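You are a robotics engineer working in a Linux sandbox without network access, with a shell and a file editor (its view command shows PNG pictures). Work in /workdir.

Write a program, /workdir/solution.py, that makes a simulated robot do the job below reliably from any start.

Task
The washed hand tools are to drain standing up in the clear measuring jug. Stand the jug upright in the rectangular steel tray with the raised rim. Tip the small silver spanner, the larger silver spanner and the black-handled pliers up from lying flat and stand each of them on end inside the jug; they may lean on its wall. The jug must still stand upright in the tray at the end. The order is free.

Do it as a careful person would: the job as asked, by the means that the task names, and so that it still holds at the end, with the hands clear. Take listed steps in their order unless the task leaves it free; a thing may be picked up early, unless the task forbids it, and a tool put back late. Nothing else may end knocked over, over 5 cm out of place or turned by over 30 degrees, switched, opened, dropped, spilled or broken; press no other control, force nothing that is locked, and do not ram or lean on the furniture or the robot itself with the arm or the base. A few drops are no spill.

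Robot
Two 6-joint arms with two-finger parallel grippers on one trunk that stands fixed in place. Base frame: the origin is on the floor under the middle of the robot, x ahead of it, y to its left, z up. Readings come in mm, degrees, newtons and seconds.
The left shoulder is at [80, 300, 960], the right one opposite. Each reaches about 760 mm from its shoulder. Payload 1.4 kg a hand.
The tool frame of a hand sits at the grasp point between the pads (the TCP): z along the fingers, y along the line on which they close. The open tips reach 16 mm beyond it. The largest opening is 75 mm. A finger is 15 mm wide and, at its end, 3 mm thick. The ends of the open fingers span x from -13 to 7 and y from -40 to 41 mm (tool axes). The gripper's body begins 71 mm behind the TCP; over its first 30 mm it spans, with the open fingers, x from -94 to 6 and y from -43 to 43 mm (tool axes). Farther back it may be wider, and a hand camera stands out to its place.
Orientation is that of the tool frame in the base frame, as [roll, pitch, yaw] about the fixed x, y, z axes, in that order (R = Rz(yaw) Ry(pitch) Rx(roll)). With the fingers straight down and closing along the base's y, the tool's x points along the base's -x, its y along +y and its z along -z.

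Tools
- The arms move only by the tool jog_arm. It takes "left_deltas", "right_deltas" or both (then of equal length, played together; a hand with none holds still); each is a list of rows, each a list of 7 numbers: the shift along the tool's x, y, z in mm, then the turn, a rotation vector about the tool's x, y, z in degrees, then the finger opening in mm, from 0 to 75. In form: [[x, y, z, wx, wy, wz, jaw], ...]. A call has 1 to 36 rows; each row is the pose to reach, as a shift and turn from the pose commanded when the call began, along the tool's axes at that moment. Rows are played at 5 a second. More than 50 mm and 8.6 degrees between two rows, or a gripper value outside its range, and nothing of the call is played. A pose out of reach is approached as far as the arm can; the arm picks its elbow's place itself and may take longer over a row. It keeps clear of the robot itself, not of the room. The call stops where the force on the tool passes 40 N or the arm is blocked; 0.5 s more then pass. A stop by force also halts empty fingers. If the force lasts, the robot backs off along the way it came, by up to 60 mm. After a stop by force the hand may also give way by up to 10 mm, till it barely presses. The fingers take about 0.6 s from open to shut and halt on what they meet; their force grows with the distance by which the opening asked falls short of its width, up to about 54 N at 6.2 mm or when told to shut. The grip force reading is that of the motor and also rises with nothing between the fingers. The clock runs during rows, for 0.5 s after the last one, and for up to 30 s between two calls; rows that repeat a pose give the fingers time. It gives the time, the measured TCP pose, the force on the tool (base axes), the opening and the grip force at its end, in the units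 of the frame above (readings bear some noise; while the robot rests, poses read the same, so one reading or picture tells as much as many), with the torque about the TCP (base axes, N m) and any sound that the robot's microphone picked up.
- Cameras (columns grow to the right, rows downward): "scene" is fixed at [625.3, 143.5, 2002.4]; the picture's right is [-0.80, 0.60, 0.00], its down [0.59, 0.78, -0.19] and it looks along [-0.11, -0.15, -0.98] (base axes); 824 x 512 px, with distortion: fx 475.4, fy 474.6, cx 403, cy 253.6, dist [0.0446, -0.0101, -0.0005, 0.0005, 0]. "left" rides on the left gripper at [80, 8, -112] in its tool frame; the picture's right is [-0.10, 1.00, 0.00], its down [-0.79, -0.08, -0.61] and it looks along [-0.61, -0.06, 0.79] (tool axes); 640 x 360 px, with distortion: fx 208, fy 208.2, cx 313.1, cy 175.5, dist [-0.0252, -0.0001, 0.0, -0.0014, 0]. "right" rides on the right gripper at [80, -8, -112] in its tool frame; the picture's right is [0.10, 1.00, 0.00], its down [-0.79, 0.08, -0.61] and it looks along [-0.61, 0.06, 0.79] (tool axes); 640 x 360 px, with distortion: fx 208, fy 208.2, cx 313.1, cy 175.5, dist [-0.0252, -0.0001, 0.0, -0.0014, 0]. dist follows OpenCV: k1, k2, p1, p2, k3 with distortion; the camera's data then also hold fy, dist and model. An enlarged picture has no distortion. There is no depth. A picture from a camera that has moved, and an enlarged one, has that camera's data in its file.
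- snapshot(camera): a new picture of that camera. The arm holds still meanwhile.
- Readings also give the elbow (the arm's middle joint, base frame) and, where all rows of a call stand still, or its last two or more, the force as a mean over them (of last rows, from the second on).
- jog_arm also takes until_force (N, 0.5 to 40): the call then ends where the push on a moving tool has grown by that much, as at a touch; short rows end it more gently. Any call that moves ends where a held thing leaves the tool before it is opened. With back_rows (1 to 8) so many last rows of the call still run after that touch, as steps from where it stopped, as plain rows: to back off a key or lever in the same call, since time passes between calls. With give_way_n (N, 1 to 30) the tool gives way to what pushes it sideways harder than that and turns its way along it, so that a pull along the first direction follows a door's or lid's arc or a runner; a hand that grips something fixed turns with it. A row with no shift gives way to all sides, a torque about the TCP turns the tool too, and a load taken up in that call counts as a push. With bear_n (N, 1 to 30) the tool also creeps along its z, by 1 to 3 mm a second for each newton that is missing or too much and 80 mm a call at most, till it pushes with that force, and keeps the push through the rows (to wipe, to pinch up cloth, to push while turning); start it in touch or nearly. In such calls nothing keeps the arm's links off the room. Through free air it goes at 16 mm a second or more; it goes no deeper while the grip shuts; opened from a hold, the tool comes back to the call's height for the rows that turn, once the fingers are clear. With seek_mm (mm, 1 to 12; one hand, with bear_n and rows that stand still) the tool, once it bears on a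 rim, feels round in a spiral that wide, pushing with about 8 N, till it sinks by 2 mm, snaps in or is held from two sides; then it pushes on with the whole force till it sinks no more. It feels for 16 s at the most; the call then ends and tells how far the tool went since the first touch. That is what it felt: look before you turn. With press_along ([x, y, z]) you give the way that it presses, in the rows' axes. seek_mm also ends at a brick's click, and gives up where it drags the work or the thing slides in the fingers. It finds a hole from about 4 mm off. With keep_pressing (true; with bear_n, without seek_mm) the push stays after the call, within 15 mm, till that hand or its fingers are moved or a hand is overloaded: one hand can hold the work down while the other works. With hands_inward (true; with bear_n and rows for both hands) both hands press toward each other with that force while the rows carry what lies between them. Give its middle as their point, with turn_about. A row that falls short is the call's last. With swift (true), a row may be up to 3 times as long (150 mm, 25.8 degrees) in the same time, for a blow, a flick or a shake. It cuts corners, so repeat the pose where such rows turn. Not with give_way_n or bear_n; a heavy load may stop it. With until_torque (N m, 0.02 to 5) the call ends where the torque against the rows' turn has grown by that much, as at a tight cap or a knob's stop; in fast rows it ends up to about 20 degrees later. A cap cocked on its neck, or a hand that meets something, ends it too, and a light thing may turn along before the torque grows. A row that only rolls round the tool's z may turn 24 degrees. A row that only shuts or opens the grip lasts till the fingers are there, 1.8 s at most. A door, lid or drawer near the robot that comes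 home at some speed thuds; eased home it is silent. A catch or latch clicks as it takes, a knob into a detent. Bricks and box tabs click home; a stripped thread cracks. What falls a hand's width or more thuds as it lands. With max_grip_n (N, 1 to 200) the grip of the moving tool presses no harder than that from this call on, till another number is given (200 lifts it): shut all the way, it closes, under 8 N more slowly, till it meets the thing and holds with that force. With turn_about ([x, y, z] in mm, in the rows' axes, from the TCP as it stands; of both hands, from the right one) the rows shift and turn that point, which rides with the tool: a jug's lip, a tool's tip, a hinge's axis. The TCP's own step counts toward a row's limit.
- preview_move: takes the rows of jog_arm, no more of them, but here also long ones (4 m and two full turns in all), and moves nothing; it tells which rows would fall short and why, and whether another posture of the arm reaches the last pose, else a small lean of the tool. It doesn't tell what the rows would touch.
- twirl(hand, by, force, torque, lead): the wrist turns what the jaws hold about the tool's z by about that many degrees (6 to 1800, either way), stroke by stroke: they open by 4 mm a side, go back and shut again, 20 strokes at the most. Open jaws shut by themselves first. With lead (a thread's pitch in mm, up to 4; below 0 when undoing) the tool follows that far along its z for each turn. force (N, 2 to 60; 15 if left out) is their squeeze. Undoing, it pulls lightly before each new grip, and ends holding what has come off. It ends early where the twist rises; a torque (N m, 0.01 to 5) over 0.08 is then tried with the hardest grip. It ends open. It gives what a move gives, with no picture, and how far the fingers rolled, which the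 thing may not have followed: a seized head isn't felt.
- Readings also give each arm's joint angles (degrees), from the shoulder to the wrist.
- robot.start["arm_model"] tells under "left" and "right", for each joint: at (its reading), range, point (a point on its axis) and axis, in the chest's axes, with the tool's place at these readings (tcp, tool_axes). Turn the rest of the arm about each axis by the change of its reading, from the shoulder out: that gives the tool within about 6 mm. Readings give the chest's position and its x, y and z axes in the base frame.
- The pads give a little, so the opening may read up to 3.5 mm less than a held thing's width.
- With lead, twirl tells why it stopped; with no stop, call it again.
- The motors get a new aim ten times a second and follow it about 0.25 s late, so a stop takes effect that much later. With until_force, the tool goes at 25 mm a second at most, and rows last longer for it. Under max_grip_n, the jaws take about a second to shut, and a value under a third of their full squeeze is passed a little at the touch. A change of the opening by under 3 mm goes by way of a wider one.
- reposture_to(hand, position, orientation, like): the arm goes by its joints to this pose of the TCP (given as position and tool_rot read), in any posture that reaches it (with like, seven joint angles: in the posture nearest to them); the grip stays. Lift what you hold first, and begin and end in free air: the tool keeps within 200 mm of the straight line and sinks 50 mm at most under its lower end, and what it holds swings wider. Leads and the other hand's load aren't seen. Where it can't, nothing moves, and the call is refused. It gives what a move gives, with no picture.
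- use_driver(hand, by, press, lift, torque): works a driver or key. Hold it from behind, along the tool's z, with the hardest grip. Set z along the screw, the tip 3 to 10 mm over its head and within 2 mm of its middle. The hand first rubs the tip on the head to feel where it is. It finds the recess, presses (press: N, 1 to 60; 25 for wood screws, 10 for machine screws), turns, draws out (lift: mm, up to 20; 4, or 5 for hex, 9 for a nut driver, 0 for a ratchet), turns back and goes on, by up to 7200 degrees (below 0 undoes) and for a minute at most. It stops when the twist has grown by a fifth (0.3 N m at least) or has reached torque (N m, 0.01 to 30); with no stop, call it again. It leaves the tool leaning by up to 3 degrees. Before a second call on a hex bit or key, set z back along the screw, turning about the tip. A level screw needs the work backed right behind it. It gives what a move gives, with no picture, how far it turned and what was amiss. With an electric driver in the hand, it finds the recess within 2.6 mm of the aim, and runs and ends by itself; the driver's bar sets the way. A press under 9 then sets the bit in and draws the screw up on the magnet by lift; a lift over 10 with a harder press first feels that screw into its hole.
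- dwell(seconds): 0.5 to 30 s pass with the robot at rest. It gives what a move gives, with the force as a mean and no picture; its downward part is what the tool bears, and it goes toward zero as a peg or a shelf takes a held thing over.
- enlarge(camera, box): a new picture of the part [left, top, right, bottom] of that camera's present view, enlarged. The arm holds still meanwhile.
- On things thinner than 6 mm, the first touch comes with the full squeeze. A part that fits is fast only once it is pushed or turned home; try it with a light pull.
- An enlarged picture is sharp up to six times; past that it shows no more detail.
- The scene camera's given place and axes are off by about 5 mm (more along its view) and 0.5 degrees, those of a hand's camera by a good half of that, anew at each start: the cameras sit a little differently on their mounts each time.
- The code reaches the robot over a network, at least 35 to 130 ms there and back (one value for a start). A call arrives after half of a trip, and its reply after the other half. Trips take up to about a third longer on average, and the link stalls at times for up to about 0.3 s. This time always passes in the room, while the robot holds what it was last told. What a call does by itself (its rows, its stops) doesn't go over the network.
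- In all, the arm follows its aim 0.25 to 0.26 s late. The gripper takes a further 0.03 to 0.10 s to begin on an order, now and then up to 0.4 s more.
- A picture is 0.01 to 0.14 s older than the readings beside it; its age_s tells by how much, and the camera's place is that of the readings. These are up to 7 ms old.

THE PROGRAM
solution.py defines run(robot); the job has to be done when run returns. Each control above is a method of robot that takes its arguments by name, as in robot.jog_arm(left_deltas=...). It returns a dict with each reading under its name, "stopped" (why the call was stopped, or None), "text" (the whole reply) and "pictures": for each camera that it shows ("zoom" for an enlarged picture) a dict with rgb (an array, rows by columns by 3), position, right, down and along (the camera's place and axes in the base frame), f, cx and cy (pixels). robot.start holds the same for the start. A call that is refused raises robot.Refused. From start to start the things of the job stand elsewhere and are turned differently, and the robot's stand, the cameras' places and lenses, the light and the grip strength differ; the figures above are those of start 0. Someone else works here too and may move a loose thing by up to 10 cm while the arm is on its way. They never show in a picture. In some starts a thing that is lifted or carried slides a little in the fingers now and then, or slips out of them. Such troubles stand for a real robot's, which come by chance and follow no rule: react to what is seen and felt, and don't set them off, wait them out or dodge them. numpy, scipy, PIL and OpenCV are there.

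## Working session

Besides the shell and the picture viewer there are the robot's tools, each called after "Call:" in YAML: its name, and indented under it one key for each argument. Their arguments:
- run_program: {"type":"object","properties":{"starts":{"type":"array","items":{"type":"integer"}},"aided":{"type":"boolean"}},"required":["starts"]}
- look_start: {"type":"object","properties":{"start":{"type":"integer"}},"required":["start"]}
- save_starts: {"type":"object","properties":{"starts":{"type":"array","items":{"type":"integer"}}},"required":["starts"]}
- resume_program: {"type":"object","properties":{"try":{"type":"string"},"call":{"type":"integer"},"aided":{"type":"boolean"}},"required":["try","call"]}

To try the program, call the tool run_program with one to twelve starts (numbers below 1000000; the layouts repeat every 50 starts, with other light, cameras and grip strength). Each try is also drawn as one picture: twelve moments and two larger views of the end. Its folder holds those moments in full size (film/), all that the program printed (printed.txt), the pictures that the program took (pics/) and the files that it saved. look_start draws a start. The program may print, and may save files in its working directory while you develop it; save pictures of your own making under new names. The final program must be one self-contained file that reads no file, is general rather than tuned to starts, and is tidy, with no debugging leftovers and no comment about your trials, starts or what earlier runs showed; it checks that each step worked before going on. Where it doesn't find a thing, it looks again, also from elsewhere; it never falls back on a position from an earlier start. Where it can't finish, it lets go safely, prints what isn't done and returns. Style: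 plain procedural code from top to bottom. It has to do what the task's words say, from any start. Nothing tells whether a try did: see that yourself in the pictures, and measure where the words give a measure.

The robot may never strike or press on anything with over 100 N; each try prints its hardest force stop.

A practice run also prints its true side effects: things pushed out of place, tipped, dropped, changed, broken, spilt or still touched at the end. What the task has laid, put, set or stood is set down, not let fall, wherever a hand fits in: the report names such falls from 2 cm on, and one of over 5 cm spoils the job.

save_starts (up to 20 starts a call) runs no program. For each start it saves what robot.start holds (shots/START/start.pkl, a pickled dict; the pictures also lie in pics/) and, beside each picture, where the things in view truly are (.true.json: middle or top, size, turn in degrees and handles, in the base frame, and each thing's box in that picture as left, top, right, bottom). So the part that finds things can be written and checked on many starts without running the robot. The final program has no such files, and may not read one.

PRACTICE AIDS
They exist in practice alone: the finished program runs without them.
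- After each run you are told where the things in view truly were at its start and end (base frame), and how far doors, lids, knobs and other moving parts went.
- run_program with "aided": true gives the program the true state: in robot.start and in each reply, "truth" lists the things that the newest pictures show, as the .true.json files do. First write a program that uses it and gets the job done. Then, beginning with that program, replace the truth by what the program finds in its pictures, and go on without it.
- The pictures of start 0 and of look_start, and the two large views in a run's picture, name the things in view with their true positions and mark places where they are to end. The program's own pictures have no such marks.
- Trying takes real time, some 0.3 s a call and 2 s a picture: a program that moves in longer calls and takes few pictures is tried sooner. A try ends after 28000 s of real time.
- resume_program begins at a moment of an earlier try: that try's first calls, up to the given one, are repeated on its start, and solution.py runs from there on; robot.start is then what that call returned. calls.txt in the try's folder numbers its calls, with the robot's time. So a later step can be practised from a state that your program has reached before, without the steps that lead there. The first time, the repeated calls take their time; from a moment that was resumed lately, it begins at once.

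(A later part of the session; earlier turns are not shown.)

```bash
cd /workdir; cat src/p4.py src/p5.py
```

```text
# ---------------------------------------------------------------- room to move

def box_distance(points, low, high):
    beyond = np.maximum(np.array(low) - points, points - np.array(high))
    return np.linalg.norm(np.maximum(beyond, 0), axis=1) + np.minimum(beyond.max(1), 0)


def jug_distance(points, place):
    """Distances from the jug's wall, handle and spout."""
    p = apply(inverse(on_bench(place)), points) - TRAY_FLOOR * UP
    radius = np.interp(p[:, 2], [0, JUG_HEIGHT], [JUG_BASE, JUG_RIM])
    wall = np.hypot(np.hypot(p[:, 0], p[:, 1]) - radius, np.maximum(p[:, 2] - JUG_HEIGHT, 0))
    handle, spout = box_distance(p, (60, -11, 28), (101, 11, 138)), box_distance(p, (-72, -14, 125), (-60, 14, 145))
    return np.minimum.reduce([wall, handle, spout])


def tray_distance(points, place):
    """Distances from the tray's rim."""
    p = apply(inverse(on_bench(place)), points)
    aside = box_distance(p[:, :2], 2 - TRAY_HALF, TRAY_HALF - 2)
    return np.hypot(aside, np.maximum(p[:, 2] - TRAY_HEIGHT, 0)) - 3


def tool_points(name, thing):
    return shape_of(name, thing["flipped"])[0][::3]


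def tool_distance(points, name, thing, pose):
    return cKDTree(tool_points(name, thing)).query(apply(inverse(pose), points), distance_upper_bound=80)[0].min() - 3


def clearance(world, points, names):
    """The least distance between these points and the named things."""
    things, least = world["things"], 999.0
    for name in names:
        if name in TOOLS and name in things:
            least = min(least, tool_distance(points, name, things[name], on_bench(things[name]["place"])))
        elif name in world["standing"] and "jug" in things:
            thing = world["standing"][name]
            least = min(least, tool_distance(points, name, thing, chain(on_bench(things["jug"]["place"]), thing["pose"])))
        elif name in things:
            least = min(least, (jug_distance if name == "jug" else tray_distance)(points, things[name]["place"]).min())
    return least


def all_but(*names):
    return [name for name in OUTLINES if name not in names]


def open_space(world, points, floor, names):
    """The least distance from the things, from a level and from the back and the ends of the bench."""
    back = box_distance(points, (world["edge"] + 420, -2000, 0), (2000, 2000, BENCH + 300))
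    ends = box_distance(np.abs(points), (world["edge"], 720, 0), (2000, 2000, BENCH + 100))
    return min(clearance(world, points, names), points[:, 2].min() - floor, back.min(), ends.min())


# ---------------------------------------------------------------- moving an arm

def eased(start, path):
    """The same path with shorter steps at its ends, so that the soft joints swing less."""
    speeds = np.minimum(1, np.minimum(np.arange(1, len(path) + 5), np.arange(len(path) + 4, 0, -1)) / 5)
    along = np.cumsum(speeds) / speeds.sum() * len(path)
    return np.stack([np.interp(along, np.arange(len(path) + 1), joint) for joint in np.vstack([start, path]).T], 1)


def play(robot, arm, path, opening=None):
    """Moves the arm through these joint angles; False where it was stopped on the way."""
    hand = arm["hand"]
    arm["jaw"] = arm["jaw"] if opening is None else float(opening)
    while len(path):
        back = inverse(forward(hand, arm["aim"]))
        turned = [np.linalg.norm(turn_vector(back[1] @ forward(hand, q)[1])) > 130 for q in path[:32]]
        count = (turned + [True]).index(True)
        part, path = eased(arm["aim"], path[:count]) if count > 1 else path[:1], path[count:]
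        steps = [chain(back, forward(hand, q)) for q in part]
        rows = [[*map(float, p), *map(float, turn_vector(R)), arm["jaw"]] for p, R in steps]
        arm["reply"], arm["aim"] = robot.jog_arm(**{hand + "_deltas": rows}), part[-1]
        if arm["reply"]["stopped"]:
            arm["aim"] = read_joints(arm)
            return False
    return True


def joint_steps(hand, start, goal, step=35):
    """Joint angles from the start to the goal, so close that the hand makes short, even steps."""
    poses = [forward(hand, q) for q in np.linspace(start, goal, 9)]
    need = max(max(np.linalg.norm(a[0] - b[0]) / step, np.linalg.norm(turn_vector(a[1].T @ b[1])) / 6)
               for a, b in zip(poses, poses[1:]))
    return list(np.linspace(start, goal, int(8 * need) + 2)[1:])


def steps_through(arm, waypoints, step=35):
    waypoints = [arm["aim"], *waypoints]
    legs = [(a, b) for a, b in zip(waypoints, waypoints[1:]) if np.abs(a - b).max() > 0.01]
    return [q for a, b in legs for q in joint_steps(arm["hand"], a, b, step)] or [waypoints[-1]]


def within_reach(arm, pose, most=60):
    """The pose itself or, where the arm needs it, the pose with the fingers leaning outward."""
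    axis = unit(np.cross(pose[0] - arm_base(arm["hand"]), UP))
    for lean in range(most):
        leaning = pose[0], turn(axis * lean) @ pose[1]
        if slack(arm, leaning) > 0.5:
            return leaning
    return None


def aimed_pose(arm):
    return true_pose(arm, arm["aim"])


def poses_between(start, goal, count):
    twist = turn_vector(goal[1] @ start[1].T)
    return [(start[0] + t * (goal[0] - start[0]), turn(t * twist) @ start[1]) for t in np.arange(1, count + 1) / count]


def follow(robot, arm, poses, step=20, opening=None):
    """Moves the hand through these poses; False where one is out of reach or the move was stopped."""
    poses = [within_reach(arm, pose) for pose in poses]
    if any(pose is None for pose in poses):
        return False
    return play(robot, arm, steps_through(arm, [joints_for(arm, pose) for pose in poses], step), opening)


def move(robot, arm, pose, step=20, opening=None):
    """Moves the hand to a pose along a straight line."""
    start = aimed_pose(arm)
    count = int(np.linalg.norm(pose[0] - start[0]) / step) + 1
    return follow(robot, arm, poses_between(start, pose, count), step + 1, opening)


def move_by(robot, arm, shift, step=20):
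    return move(robot, arm, shifted(aimed_pose(arm), shift), step)


def grip_width(arm):
    return arm["reply"][arm["hand"] + "_grip_width"]


def holding(arm):
    return arm["jaw"] == 0 and grip_width(arm) > 2.5


def set_jaws(robot, arm, opening):
    play(robot, arm, [arm["aim"]], opening)


def lag(arm):
    """Where the hand is, counted from where it was told to be."""
    return hand_pose(arm)[0] - aimed_pose(arm)[0]


def lower_to_touch(robot, arm, lowest, press):
    """Goes down in short steps till the hand stays so far above its command; False where it felt nothing."""
    heights = [hand_pose(arm)[0][2]]
    while heights[-1] > lowest and lag(arm)[2] < press + 12 and move_by(robot, arm, -4 * UP):
        heights.append(hand_pose(arm)[0][2])
        if len(heights) > 2 and heights[-3] - heights[-1] < 3 and lag(arm)[2] > press:
            return True
    return lag(arm)[2] >= press + 12


def let_go(robot, arm):
    """Sets down whatever the hand still holds, right where it is, and lifts the hand off it."""
    if holding(arm):
        lower_to_touch(robot, arm, BENCH, 6)
        set_jaws(robot, arm, 40)
        move_by(robot, arm, 65 * UP, 12)


def route(world, arm, goal, floor, load):
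    """Waypoints to the goal on which the hand and its load stay clear, raised no more than needed."""
    points = np.vstack([hand_points(arm["jaw"]), *([load[1]] if load else [])])
    names = all_but(load[0]) if load else all_but()
    ends = [true_pose(arm, q) for q in (arm["aim"], goal)]
    end_room = [open_space(world, apply(pose, points), floor, names) for pose in ends]

    def shortfall(q):
        pose = true_pose(arm, q)
        need = min(45 if load else 30, *(room - 6 + 0.25 * np.linalg.norm(pose[0] - end[0]) for room, end in zip(end_room, ends)))
        return need - open_space(world, apply(pose, points), floor, names)

    raises, raising = (0, 6, 12, 20, 30, 42, 60, 80), np.array([0, 0.6, 0.7, 0, 0, 0])
    best = np.inf, None
    for first, last in sorted(((a, b) for a in raises for b in raises), key=sum):
        waypoints = [np.maximum(q - up * raising, JOINT_LOW + 1) for q, up in ((arm["aim"], first), (goal, last))]
        worst = max(shortfall(q) for q in steps_through(arm, waypoints + [goal]))
        best = min(best, (worst, waypoints + [goal]), key=lambda b: b[0])
        if worst <= 0:
            break
    return best[1]


def travel(robot, world, arm, pose, floor=BENCH, load=None, opening=None):
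    """Takes the hand to a pose round the things; a load is (name, its points in the tool frame)."""
    pose = within_reach(arm, pose)
    if pose is None:
        return False
    waypoints = route(world, arm, joints_for(arm, pose), floor, load)
    return play(robot, arm, steps_through(arm, waypoints, 25 if load else 40), opening)


def settle_parked(robot, arm):
    """Sets the arm's command to the parked pose outright, which clears any error left by a stop."""
    position, R = forward(arm["hand"], PARKED)
    angles = Rotation.from_matrix(R).as_euler("xyz", degrees=True)
    arm["reply"] = robot.reposture_to(hand=arm["hand"], position=position.tolist(), orientation=angles.tolist())
    arm["aim"] = PARKED


def park(robot, world, arm):
    """Takes the empty hand up and out of the scene camera's view of the bench."""
    if arm["aim"] is not PARKED:
        travel(robot, world, arm, true_pose(arm, PARKED), BENCH + JUG_HEIGHT)
        settle_parked(robot, arm)


def first_parking(robot, arms):
    rows = [[10 * i, 0, -30 * i, 0, 0, 0, 75] for i in range(1, 5)]
    for hand, arm in arms.items():
        if robot.start[hand + "_position"][2] < BENCH + 100:
            robot.jog_arm(**{hand + "_deltas": rows})
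        settle_parked(robot, arm)


# ---------------------------------------------------------------- looking at the bench

LEAST_FIT = {"tray": 0.6, "jug": 0.4, "large spanner": 0.54, "small spanner": 0.56, "pliers": 0.5}
LEAST_CROSSWISE_FIT = {"large spanner": 0.35, "small spanner": 0.38, "pliers": 0.12}


def zoom(robot, world, point, width):
    """An enlarged scene picture round a point, about so many mm wide."""
    scene = world["scene"]
    size = np.array(scene["rgb"].shape[1::-1], float)
    half = size / 2 * min(1, width * scene["f"] / ((point - scene["position"]) @ scene["along"]) / size[0])
    middle = np.clip(project(scene, point), half, size - half)
    return robot.enlarge(camera="scene", box=[int(v) for v in (*(middle - half), *(middle + half))])["pictures"]["zoom"]


def zoom_on(robot, world, name, place):
    height = JUG_HEIGHT / 2 if name == "jug" else 0
    return zoom(robot, world, on_bench(place)[0] + height * UP, {"tray": 480, "jug": 400}.get(name, 330))


def hand_picture(robot, arm):
    """A new picture of the hand's camera, with the camera given in the tool frame."""
    hand = arm["hand"]
    picture = robot.snapshot(camera=hand)["pictures"][hand]
    return hand_view(picture, hand, read_joints(arm), grip_width(arm))


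def viewpoint(world, arm, target, roll):
    """A pose above the height of the jug from which the hand's camera looks at the target."""
    heading = azimuth(target - arm_base(arm["hand"]))
    for distance in (190, 230, 270, 320, 380):
        for pitch in range(165, 110, -5):
            R = rot_z(heading - 0.2 * roll) @ rot_y(pitch) @ rot_z(roll)
            pose = target - R @ [25, 0, distance], R
            if slack(arm, pose) > 4 and open_space(world, apply(pose, hand_points(75)), BENCH + JUG_HEIGHT, TOOLS) > 25:
                return pose
    return None


def views_of(robot, world, arm, targets):
    """Hand camera pictures of these (point, roll) pairs."""
    views = []
    for target, roll in targets:
        pose = viewpoint(world, arm, target, roll)
        if pose is not None and travel(robot, world, arm, pose, floor=BENCH + JUG_HEIGHT, opening=75):
            views.append(hand_picture(robot, arm))
    park(robot, world, arm)
    return views


def least_fit(world, name):
    """The fit at which a thing counts as found; tools standing in the jug hide some of its edges."""
    return LEAST_FIT[name] - (0.035 * len(world["standing"]) if name == "jug" else 0)


def impossible(world, name, place, flipped):
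    """Whether a thing at this place would be off the bench, or only another view of one already known."""
    if world["edge seen"] and place[0] < world["edge"] - 5:
        return True
    if name not in TOOLS:
        return False
    things, points = world["things"], apply(on_bench(place), shape_of(name, flipped)[0][::8])
    if "jug" in things and np.linalg.norm(points[:, :2] - things["jug"]["place"][:2], axis=1).min() < JUG_BASE - 12:
        return True
    others = [other for other in TOOLS if other != name and other in things]
    return np.mean([clearance(world, point[None], others) < 3 for point in points]) > 0.5


def has_ends(picture, name, place, flipped):
    """Whether a tool's crosswise edges show too; any long straight thing would match the others."""
    points, tangents, weights = shape_of(name, flipped)
    crosswise = points, tangents, weights * tangents[:, 1] ** 2
    return name not in TOOLS or match(picture, crosswise, on_bench(place), 1) > LEAST_CROSSWISE_FIT[name]


def best_find(world, name, pictures, closer_look, fields):
    """The thing where the pictures suggest it and a closer look bears it out, or None."""
    faces = (False, True) if name in TOOLS else (False,)
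    guesses = [(score, place, flipped) for flipped in faces for score, place in search(pictures, name, flipped, 10, fields)]
    guesses = sorted((g for g in guesses if not impossible(world, name, *g[1:])), key=lambda g: -g[0])
    best = None
    for score, place, flipped in guesses[:8]:
        if score > 0.5 * least_fit(world, name) and (best is None or score > best["fit"] - 0.2):
            picture = closer_look(place)
            fit, place = refine(picture, name, place, flipped)
            if fit > (best["fit"] if best else least_fit(world, name)) and has_ends(picture, name, place, flipped):
                best = {"place": place, "flipped": flipped, "fit": fit}
    return best


def find_edge(world, tiles):
    """The bench's front edge: the last long line across the view in front of the middles of all the things."""
    front = min(thing["place"][0] for thing in world["things"].values())
    field = plan_field(tiles, BENCH).real
    middle = len(field) // 2
    lines = -np.median(field[middle - 200:middle + 200].reshape(8, 50, -1).mean(1), axis=0)
    xs = AREA[0, 0] + CELL * np.arange(len(lines))
    lines[xs > front] = 0
    peaks = (lines > max(0.15, 0.35 * lines.max())) & (lines >= np.roll(lines, 1)) & (lines >= np.roll(lines, -1))
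    return float(xs[peaks].max()) if peaks.any() else front - 30


def missing(world):
    return [name for name in LEAST_FIT if name not in world["things"] and name not in world["standing"]]


def survey(robot, world, names=tuple(LEAST_FIT)):
    """Brings the places of the things up to date from the scene camera; drops those not seen."""
    things, tiles, fields = world["things"], [], {}
    for name, thing in [item for item in things.items() if item[0] in names]:
        picture = zoom_on(robot, world, name, thing["place"])
        fit, place = refine(picture, name, thing["place"], thing["flipped"], (5, 5, 4), 300)
        unmoved = np.abs(place - thing["place"]).max() < 2
        if fit > (0.75 if unmoved else 1) * max(least_fit(world, name), thing["fit"] - 0.1 if name in TOOLS else 0):
            thing["place"] = place
        else:
            del things[name]
    for name in [name for name in missing(world) if name in names]:
        tiles = tiles or [zoom(robot, world, np.array([560, y, BENCH]), 820) for y in (-400, -130, 130, 400)]
        found = best_find(world, name, tiles, lambda place: zoom_on(robot, world, name, place), fields)
        if found:
            things[name] = found
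    if tiles and things and not world["edge seen"]:
        world["edge"], world["edge seen"] = find_edge(world, tiles), True


def look_around(robot, world, arms):
    """Looks through the hands' cameras for the things that the scene camera does not show."""
    for hand, arm in arms.items():
        if missing(world):
            spots = [(110, 440), (240, 380), (110, 260), (240, 190), (90, 40), (230, 10)]
            targets = [(np.array([world["edge"] + x, SIDE[hand] * y, BENCH]), 0) for x, y in spots]
            pictures = [moved_picture(view, true_pose(arm, view["q"])) for view in views_of(robot, world, arm, targets)]
            for name in missing(world):
                finds = [best_find(world, name, [picture], lambda place: picture, {}) for picture in pictures]
                if any(finds):
                    world["things"][name] = max(filter(None, finds), key=lambda found: found["fit"])


def calibrate_hand(robot, world, arm):
    """Calibrates a hand on the tray and the tools, with other views again where the fit is poor."""
    side = SIDE[arm["hand"]]
    for rolls in ((-80, 0, 80), (-50, 30, 100), (-100, -25, 55)):
        if "tray" not in world["things"]:
            break
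        before = {name: thing["place"] for name, thing in world["things"].items() if name != "jug"}
        targets = [(on_bench(before["tray"])[0], roll) for roll in rolls]
        spanners = [on_bench(before[name])[0] for name in TOOLS[:2] if name in before]
        targets += [(point, roll) for point, roll in zip(spanners, (95, -95)) if point[1] * side > 0]
        views = views_of(robot, world, arm, targets)
        survey(robot, world)
        still = {name: thing for name, thing in world["things"].items()
                 if name in before and np.linalg.norm(thing["place"][:2] - before[name][:2]) < 4}
        if "tray" in still and len(views) >= 2 and calibrate(arm, views, still)[1] > 0.3:
            return True
    return False


def doubted_before(thing):
    """Notes a doubt about a thing's place; True where an earlier doubt has proved groundless."""
    thing["doubts"] = thing.get("doubts", 0) + 1
    return thing["doubts"] > 1


def still_there(robot, world, arm, name):
    """False where the scene camera, looking past the arm, shows that the jug or the tray has moved."""
    thing, pose = world["things"][name], hand_pose(arm)
    wrist = apply(pose, -TCP) + arc(0, 0, 60, 0)
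    elbow = np.array(arm["reply"][arm["hand"] + "_elbow"]) + arc(0, 0, 60, 0)
    bodies = [apply(pose, body) for body in (*gripper_bodies(arm["jaw"]), MOTORS, CAMERA)]
    picture = zoom_on(robot, world, name, thing["place"])
    picture.update({"hidden": covered(picture, bodies + [np.vstack([wrist, elbow, bodies[3]])]), "least seen": 0.3})
    if refine(picture, name, thing["place"], reach=(1, 1, 1))[0] > 0.6 * least_fit(world, name):
        return True
    in_sight = visible(picture, project(picture, apply(on_bench(thing["place"]), OUTLINES[name][0]))).mean() > 0.5
    elsewhere = best_find(world, name, [picture], lambda place: {**picture, "least seen": 0.6}, {})
    return not (in_sight or elsewhere) or doubted_before(thing)


def seen_from_hand(robot, arm, name, thing, pose):
    """How well the hand's camera finds a lying tool, and the pose at it as a steep enough view corrects it."""
    picture, shape = moved_picture(hand_picture(robot, arm), hand_pose(arm)), shape_of(name, thing["flipped"])

    def varied(x):
        return shifted(on_bench(thing["place"] + x[:3]), x[3] * UP)

    x, fit = best_fit(lambda x, spread: match(picture, shape, varied(x), spread), (6, 6, 1.5, 7), (4, 2, 1), 900)
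    seen = chain(varied(x), chain(inverse(on_bench(thing["place"])), pose))
    sight = unit(apply(seen, [0, 0, 16]) - picture["position"])
    return fit, shifted(seen, -x[3] * sight / sight[2]) if sight[2] < -0.8 else pose


def change_in_jug(before, after, place):
    """The area of the jug, in square mm, that looks different in two pictures of the same view."""
    inside = covered(before, [apply(on_bench(place), np.vstack([arc(0, 0, JUG_BASE, 0), arc(0, 0, JUG_RIM, JUG_HEIGHT)]))])
    changed = np.abs(cv2.GaussianBlur(log_grey(after) - log_grey(before), (0, 0), 2)) > 0.15
    return (changed & inside).sum() * (np.linalg.norm(on_bench(place)[0] - before["position"]) / before["f"]) ** 2
```

```bash
cd /workdir; cat src/p6.py src/p7.py
```

```text
# ---------------------------------------------------------------- the jug

JUG_LIFT, PINCH_OPENING = 40.0, 50.0


def grasp_turn(heading, tilt, roll):
    """Fingers down, tool x toward the heading; then tilted toward the heading and rolled about it."""
    return rot_z(heading) @ rot_x(roll) @ rot_y(-tilt) @ rot_x(180)


def jug_in_tray(world):
    things = world["things"]
    if "jug" not in things or "tray" not in things:
        return False
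    middle = apply(inverse(on_bench(things["tray"]["place"])), on_bench(things["jug"]["place"])[0])
    return bool((np.abs(middle[:2]) < TRAY_HALF - JUG_BASE - 12).all())


def reach_to_spare(arm, pose):
    """The slack of the joints from a little under this pose to a little over it."""
    return min(slack(arm, shifted(pose, height * UP)) for height in (-15, 20))


def pinch_pose(angle, way, tilt):
    """The hand in the jug's frame: a finger on each side of the wall, the tips 21 mm under the rim."""
    taper = np.degrees(np.arctan2(JUG_RIM - JUG_BASE, JUG_HEIGHT))
    R = grasp_turn(90 * way, -tilt, way * taper)
    ahead = (21 * np.tan(np.radians(tilt)) - 11.5 * np.cos(np.radians(tilt))) / 2
    corner = np.array([JUG_RIM - 3, -way * ahead, JUG_HEIGHT - 21])
    return chain((np.zeros(3), rot_z(angle)), (corner - R @ [6.5, 0, 16], R))


def pinches(world, arm):
    """The ways to pinch the jug's wall, as (merit, pinch); steep fingers are the better ones."""
    jug = on_bench(world["things"]["jug"]["place"])
    found = []
    for angle in (*range(40, 131, 10), *range(-40, -131, -10)):
        for way in (1, -1):
            for tilt in (34, 44, 54, 61, 67, 72):
                pinch = pinch_pose(angle, way, tilt)
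                pose = chain(jug, pinch)
                spare = min(10, reach_to_spare(arm, pose))
                if spare > 2:
                    spare = min(spare, clearance(world, apply(pose, PALM), all_but()) - 5,
                                clearance(world, apply(pose, CAMERA), all_but()) - 14,
                                clearance(world, apply(pose, hand_points(PINCH_OPENING)), TOOLS))
                if spare > 2:
                    found.append((spare - 0.25 * max(tilt - 44, 0) - 0.1 * max(abs(abs(angle) - 85) - 25, 0), pinch))
    return found


def settings(world, arm, pinch, yaw):
    """The places in the tray for the jug held so, as (merit, place): central and handy for the tools' arm."""
    tray = on_bench(world["things"]["tray"]["place"])
    tools_side = sum(thing["place"][1] for name, thing in world["things"].items() if name in TOOLS)
    shoulder = arm_base("left" if tools_side >= 0 else "right")
    found = []
    for toward, shift in ((shoulder, 0), (shoulder, 25), (shoulder, 60), (arm_base(arm["hand"]), 20), (arm_base(arm["hand"]), 40)):
        middle = apply(tray, np.clip(shift * unit(toward - tray[0]) @ tray[1], [-42, -14, 0], [42, 14, 0]))
        merit = -0.1 * np.linalg.norm(middle - tray[0]) - 0.2 * max(np.linalg.norm(middle - shoulder) - 625, 0)
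        for twist in range(-130, 131, 10):
            place = np.r_[middle[:2], yaw + twist]
            spare = reach_to_spare(arm, chain(on_bench(place), pinch))
            if spare > 2 and middle[0] > min(world["edge"] + 55, tray[0][0] - 1):
                handle = max(abs(wrap(place[2] - azimuth(middle - shoulder))) - 70, 0)
                found.append((merit + min(spare, 10) - 0.06 * handle - 0.02 * abs(twist), place))
    return found


def carry_poses(start, goal, pinch):
    lifted = [shifted(on_bench(place), JUG_LIFT * UP) for place in (start, goal)]
    count = int(max(np.linalg.norm((goal - start)[:2]) / 18, abs(goal[2] - start[2]) / 5)) + 1
    return [chain(pose, pinch) for pose in [lifted[0], *poses_between(*lifted, count)]]


def plan_jug(world, arm):
    """The best pinch and place in the tray, or None."""
    start = world["things"]["jug"]["place"]
    plans = [(merit + more, pinch, goal) for merit, pinch in pinches(world, arm)
             for more, goal in settings(world, arm, pinch, start[2])]
    for _, pinch, goal in sorted(plans, key=lambda plan: -plan[0]):
        if all(within_reach(arm, pose, 7) for pose in carry_poses(start, goal, pinch)):
            return pinch, goal
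    return None


def carry_jug(robot, world, arm, pinch, goal):
    """Sets the pinched jug down in the tray or else back in its place; gives what went wrong, or None."""
    jug, trouble = world["things"]["jug"], None
    grasped = hand_pose(arm)[0][2]
    move_by(robot, arm, JUG_LIFT * UP, 10)
    if holding(arm):
        move_by(robot, arm, (grasped + JUG_LIFT - hand_pose(arm)[0][2]) * UP, 10)
    lead = aimed_pose(arm)[0][2] - BENCH - pinch[0][2] - JUG_LIFT
    way = [shifted(pose, lead * UP) for pose in carry_poses(jug["place"], goal, pinch)]
    arrived = holding(arm) and follow(robot, arm, way[1:])
    if holding(arm) and not (arrived and still_there(robot, world, arm, "tray")):
        trouble = "the tray is no longer where it was seen" if arrived else "the jug met something"
        passed = np.argmin([np.linalg.norm(pose[0] - aimed_pose(arm)[0]) for pose in way])
        follow(robot, arm, way[passed::-1])
    if holding(arm):
        move_by(robot, arm, (grasped + 14 - hand_pose(arm)[0][2]) * UP, 6)
        lower_to_touch(robot, arm, grasped - 15, 5)
    if not holding(arm):
        return "the jug slipped out of the fingers"
    jug["place"] = jug["place"] if trouble else goal
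    return trouble


def move_jug(robot, world, arm, pinch, goal):
    """Takes the jug by its wall into the tray; gives what went wrong, or None."""
    grasp = chain(on_bench(world["things"]["jug"]["place"]), pinch)
    if not travel(robot, world, arm, shifted(grasp, 65 * UP), BENCH + JUG_HEIGHT, opening=PINCH_OPENING):
        return "the hand did not get to the jug"
    if not still_there(robot, world, arm, "jug"):
        return "the jug is no longer where it was seen"
    if move(robot, arm, grasp, 12) and lag(arm)[2] < 13:
        set_jaws(robot, arm, 0)
    trouble = carry_jug(robot, world, arm, pinch, goal) if holding(arm) else "the fingers missed the jug's wall"
    set_jaws(robot, arm, 30)
    move_by(robot, arm, 65 * UP, 12)
    return trouble


# ---------------------------------------------------------------- planning for the tools

ENDS = {"small spanner": [(-70.5, 0), (71, 0)], "large spanner": [(-87, 0), (87, 0)], "pliers": [(-90, 12), (87, 0)]}
# Places to grip a tool: x, y, the direction toward the end that is to go down, and a merit.
END_GRIPS = {"small spanner": [(-45, 0, 0, 0), (41, 0, 180, 0), (-61, 0, 0, -3), (60, 0, 180, -4)],
             "large spanner": [(-55, 0, 0, 0), (49, 0, 180, 0)],
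             "pliers": [(-62, 38.2, -4, 0), (-62, -18, -4, 0)]}
OTHER_GRIPS = {"small spanner": [(x, 0, 0, -abs(x) / 25) for x in (-45, -22, 0, 22, 41)],
               "large spanner": [(x, 0, 0, -abs(x) / 25) for x in (-55, -28, 0, 25, 49)],
               "pliers": [(-40, 32.8, -20, 0), (-40, -17.7, 4, 0), (-70, 38.7, 0, -2), (-70, -17.1, -9, -2), (40, 0, 0, -2)]}
GRIP_SECTION = {"small spanner": (11, 4), "large spanner": (15, 5), "pliers": (10, 13)}
BALANCE = {"small spanner": 2, "large spanner": 2, "pliers": -16}
SECTOR = {"small spanner": 60, "large spanner": -60, "pliers": 10}
OPENING, HOVER = 38.0, 45.0


def fingertips(opening, back=0):
    """The corners of the fingers' cross-sections so far behind their ends."""
    return np.array([[x, side * (opening / 2 + d), 16 - back]
                     for x in (-5 - 0.92 * back, 6.5) for side in (1, -1) for d in (0, 3 + 0.21 * back)])


def make_grip(name, flipped, site, tilt, roll):
    """The hand's pose in the tool's frame, the lower fingertip on the bench, and the tool's foot and top."""
    mirror = -1 if flipped else 1
    width, height = GRIP_SECTION[name]
    R = grasp_turn(mirror * site[2], tilt, roll)
    position = np.array([site[0], mirror * site[1], height / 2]) - R @ [0, 0, 14]
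    slide = unit(UP - R[:, 1] * R[2, 1])
    position -= slide * apply((position, R), fingertips(width))[:, 2].min() / slide[2]
    top, foot = (np.array([x, mirror * y, height / 2]) for x, y in ENDS[name][::1 if abs(site[2]) < 90 else -1])
    merit = site[3] - 0.1 * abs(tilt - 22) - 0.2 * abs(roll)
    return {"pose": (position, R), "foot": foot, "top": top, "tilt": tilt, "roll": roll, "merit": merit}


def grip_choices(name, flipped, to_stand):
    """All grips on a tool: near an end to stand it up, or anywhere to lay it down elsewhere."""
    rolls = (0, 10, -10, 20, -20) if name == "pliers" else (0,)
    if to_stand:
        sites, tilts, rolls = END_GRIPS[name], (0, 8, 16, 24) if name == "pliers" else (12, 18, 24, 30), rolls[:3]
    else:
        sites = [(x, y, toward + back, merit) for x, y, toward, merit in OTHER_GRIPS[name] for back in (0, 180)]
        tilts = (-45, -38, -30, -20, -10, 0, 10, 20)
    grips = [make_grip(name, flipped, site, tilt, roll) for site in sites for tilt in tilts for roll in rolls]
    return [grip for grip in grips if apply(grip["pose"], np.vstack([PALM, CAMERA]))[:, 2].min() > 14]


def room_at_bench(world, arm, name, pose, opening):
    """What the joints and the hand have to spare with the fingertips on the bench; not above 0 if they don't fit."""
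    spare = min(8, *(slack(arm, shifted(pose, height * UP)) - 1 for height in (-18, 10)))
    if spare <= 0:
        return spare
    points = apply(pose, hand_points(opening))
    return min(spare, clearance(world, points, all_but(name)) - 3, clearance(world, points, ["jug"]) - 15,
               apply(pose, fingertips(opening))[:, 0].min() - world["edge"] + 2)


def ranked_grips(world, arm, name, place, choices):
    """The grips that the hand can take on a tool at this place, as (merit, grip), best first."""
    found = []
    for grip in choices:
        spare = room_at_bench(world, arm, name, chain(on_bench(place), grip["pose"]), OPENING)
        if spare > 0:
            failures = sum(np.linalg.norm(grip["pose"][0] - failed) < 12 for failed in world["failed grips"][name])
            found.append((spare + grip["merit"] - 3 * failures, grip))
    return sorted(found, key=lambda item: -item[0])


def standing_pose(world, grip, heading, lean, ahead, height):
    """The pose of a tool over the jug's floor, its foot so far ahead of the middle, leaning forward."""
    up = unit(grip["top"] - grip["foot"])
    R = rot_z(heading) @ rot_y(lean) @ np.array([-UP, np.cross(up, -UP), up])
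    foot = on_bench(world["things"]["jug"]["place"])[0] + rot_z(heading) @ [ahead, 0, TRAY_FLOOR + JUG_FLOOR + height]
    return foot - R @ grip["foot"], R


def way_in(world, arm, name, grip, heading, lean, ahead, leeway):
    """The tool's poses from above the jug down to its floor, as upright as the arm allows; or None."""
    points, hand = tool_points(name, world["things"][name]), apply(grip["pose"], hand_points(20))
    poses = []
    for height in range(0, 196, 15):
        while True:
            pose = standing_pose(world, grip, heading, lean, ahead * (1 - height / 195), height)
            room = clearance(world, apply(pose, points), ["jug"])
            if slack(arm, chain(pose, grip["pose"])) > 1.5 - leeway / 3 and (room > min(height / 4, 18) or lean <= 0):
                break
            lean -= 3
            if lean < -40:
                return None
        if min(room, clearance(world, apply(pose, hand), ["jug"])) < min(3 + height / 6, 14) - leeway:
            return None
        poses.append(pose)
    return poses[::-1]


def plan_standing(world, arm, name, grip, snags=(), leeway=0):
    """The tool's poses on its way in and the pose in which it will lean on a free part of the wall; or None."""
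    points, hand = tool_points(name, world["things"][name]), apply(grip["pose"], hand_points(32))
    fingers = len(hand) - len(PALM) - len(MOTORS) - len(CAMERA)
    others = [other for other in TOOLS if other != name]
    outward = azimuth(on_bench(world["things"]["jug"]["place"])[0] - arm_base(arm["hand"]))
    options = []
    for aside in range(-75, 76, 15):
        for ahead in (18, 8, -4, -16):
            poses = {lean: standing_pose(world, grip, outward + aside, lean, ahead, 0) for lean in range(8, 36, 2)}
            resting = next((lean for lean in poses if clearance(world, apply(poses[lean], points), ["jug"]) < 6), 34)
            for lean in range(8, resting, 2):
                spare = min(8, reach_to_spare(arm, chain(poses[lean], grip["pose"])) - 2)
                if spare <= -leeway:
                    continue
                tool, held = apply(poses[lean], points), apply(poses[lean], hand)
                spare = min(spare, clearance(world, held[:fingers], ["jug"]) - 4,
                            clearance(world, held[fingers:], ["jug", "tray"]) - 10)
                if spare > -leeway:
                    apart = min(15, clearance(world, np.vstack([tool, held, apply(poses[resting], points)]), others))
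                    merit = spare + 0.6 * apart - 0.05 * abs(aside - SECTOR[name]) - 0.2 * resting - 0.5 * (resting - lean)
                    for snag in snags:
                        merit += 0.3 * min(60, np.linalg.norm(tool - apply(snag, points), axis=1)[[0, -1]].sum())
                    options.append((merit, outward + aside, lean, ahead, poses[resting]))
    for _, heading, lean, ahead, at_rest in sorted(options, key=lambda option: -option[0])[:25]:
        way = way_in(world, arm, name, grip, heading, lean, ahead, leeway)
        if way:
            return way, at_rest
    return None


def best_end_grip(world, arm, name, place, choices):
    """The best of these grips for taking the tool from this place to the jug, as (merit, grip)."""
    for merit, grip in ranked_grips(world, arm, name, place, choices):
        if "fits jug" not in grip:
            grip["fits jug"] = plan_standing(world, arm, name, grip) is not None
        if grip["fits jug"]:
            return merit, grip
    return -np.inf, None


def plan_pick(world, arm, name):
    """A grip with which to take the tool straight to the jug, or None; one on the tray's rim is relaid first."""
    thing = world["things"][name]
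    if clearance(world, apply(on_bench(thing["place"]), tool_points(name, thing)), ["tray"]) < 0:
        return None
    return best_end_grip(world, arm, name, thing["place"], grip_choices(name, thing["flipped"], True))[1]


def lies_free(world, name, place, margin):
    points = apply(on_bench(place), tool_points(name, world["things"][name]))
    return (points[:, 0].min() > world["edge"] + 8 and clearance(world, points, all_but(name)) > margin
            and (np.abs(apply(inverse(on_bench(world["things"]["tray"]["place"])), points[0])[:2]) > TRAY_HALF).any())


def plan_laying(world, arm, name, ys, merit_of):
    """A grip, and the nearest free place of some merit, at one of these y, to lay the tool; or None."""
    thing = world["things"][name]
    grips = [grip for _, grip in ranked_grips(world, arm, name, thing["place"], grip_choices(name, thing["flipped"], False))]
    places = [np.array([x, y, yaw]) for x in world["edge"] + np.arange(40, 200, 25) for y in ys for yaw in range(0, 360, 15)]
    places.sort(key=lambda p: np.linalg.norm(p[:2] - thing["place"][:2]) + abs(wrap(p[2] - thing["place"][2])))
    for least, margin in ((4.5, 20), (1, 12), (-4, 8)):
        for place in places if grips else []:
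            if lies_free(world, name, place, margin) and merit_of(place) > least:
                for grip in grips[:12]:
                    if room_at_bench(world, arm, name, chain(on_bench(place), grip["pose"]), OPENING) > 2:
                        return grip, place
    return None


def plan_relay(world, arm, name):
    """A grip, and a place to lay the tool so that the same hand can then take it to the jug; or None."""
    choices = grip_choices(name, world["things"][name]["flipped"], True)
    return plan_laying(world, arm, name, SIDE[arm["hand"]] * np.arange(130, 480, 55),
                       lambda place: best_end_grip(world, arm, name, place, choices)[0])


def plan_passing(world, arm, other, name):
    """A grip, and a place to lay the tool for the other hand, where that one is nearer to the jug; or None."""
    things = world["things"]
    if things["jug"]["place"][1] * SIDE[other["hand"]] < 0:
        return None
    choices = [grip for grip in grip_choices(name, things[name]["flipped"], False) if not grip["roll"]]
    return plan_laying(world, arm, name, np.arange(-160, 161, 40),
                       lambda place: max([-99] + [merit + 5 for merit, _ in ranked_grips(world, other, name, place, choices)]))


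def rake_hands(name, outward):
    """The ways to rake, as (opening, place along the tool, turn of the hand): on two fingertips, then on one."""
    for opening, along in ((75, 0), (55, 0), (55, 14), (55, -14)):
        for lean in (20, 28, 35, 41, 46):
            yield opening, along, grasp_turn(0, -lean, 0)
    for along in (-16, -45, 14) if name == "pliers" else (0, 15, -15, 30, -30, 50, -50, 68, -68):
        for lean in (20, 28, 35, 42, 48):
            for swing, tilt in ((90, 0), (-90, 0), (120, -15), (-120, -15)):
                yield 0, along, rot_z(outward) @ rot_y(-lean) @ grasp_turn(swing, tilt, 0)


def rake_start(world, name, frame, opening, R, gap):
    """The hand's pose with its tips on the bench just behind the tool, or its nearer handle, on the frame's x axis."""
    thing = world["things"][name]
    points = apply(inverse(frame), apply(on_bench(thing["place"]), tool_points(name, thing)))
    across = points[np.abs(points[:, 1]) < opening / 2 + 12, 0]
    behind = across.min() if opening or np.ptp(across) < 60 else across.max() - 18
    ends = np.vstack([fingertips(opening, back) for back in range(0, 24, 2)]) @ R.T
    lowest = ends[ends[:, 2].argmin()]
    front = ends[ends[:, 2] < lowest[2] + GRIP_SECTION[name][1], 0].max()
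    return chain(frame, (np.array([behind - gap - front, -ends[:8, 1].mean(), -lowest[2]]), R))


def dragged(place, frame, distance, lever):
    """Where a tool comes to lie when drawn along the frame's x axis; drawn off its middle, it trails round."""
    swing = np.degrees(np.arctan(np.sinh(distance * lever / (50 ** 2 + lever ** 2))))
    middle = rot_z(swing) @ (on_bench(place)[0] - frame[0]) + apply(frame, [distance, 0, 0])
    return np.r_[middle[:2], place[2] + swing]


def plan_rake(world, arm, name, longest):
    """A stroke that draws a far tool nearer: first pose, shift, opening and the tool's new place; or None."""
    thing = world["things"][name]
    place, choices = thing["place"], grip_choices(name, thing["flipped"], True)
    inward = azimuth(arm_base(arm["hand"]) - on_bench(place)[0])
    side = np.sign(wrap(inward - place[2]))
    for gap in (11, 6):
        for opening, along, R in rake_hands(name, inward + 180 - place[2] - 90 * side):
            frame = chain(on_bench(place), (np.array([along, 0, 0]), rot_z(90 * side)))
            start, strokes = rake_start(world, name, frame, opening, R, gap), []
            for distance in range(10, longest + 1, 10) if room_at_bench(world, arm, name, start, opening) > 1 else []:
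                end = dragged(place, frame, distance, 0 if opening else side * (along - BALANCE[name]))
                shift = (distance + gap) * frame[1][:, 0]
                if (abs(end[2] - place[2]) > 45 or not lies_free(world, name, end, 3 if distance < 30 else 8)
                        or room_at_bench(world, arm, name, shifted(start, shift), opening) <= 0):
                    break
                merit = max(best_end_grip(world, arm, name, end, choices)[0] - 0.01 * distance, 0.02 * distance - 20)
                strokes.append((merit, (start, shift, opening, end)))
            if len(strokes) > 2:
                return max(strokes[2:], key=lambda stroke: stroke[0])[1]
    return None
```

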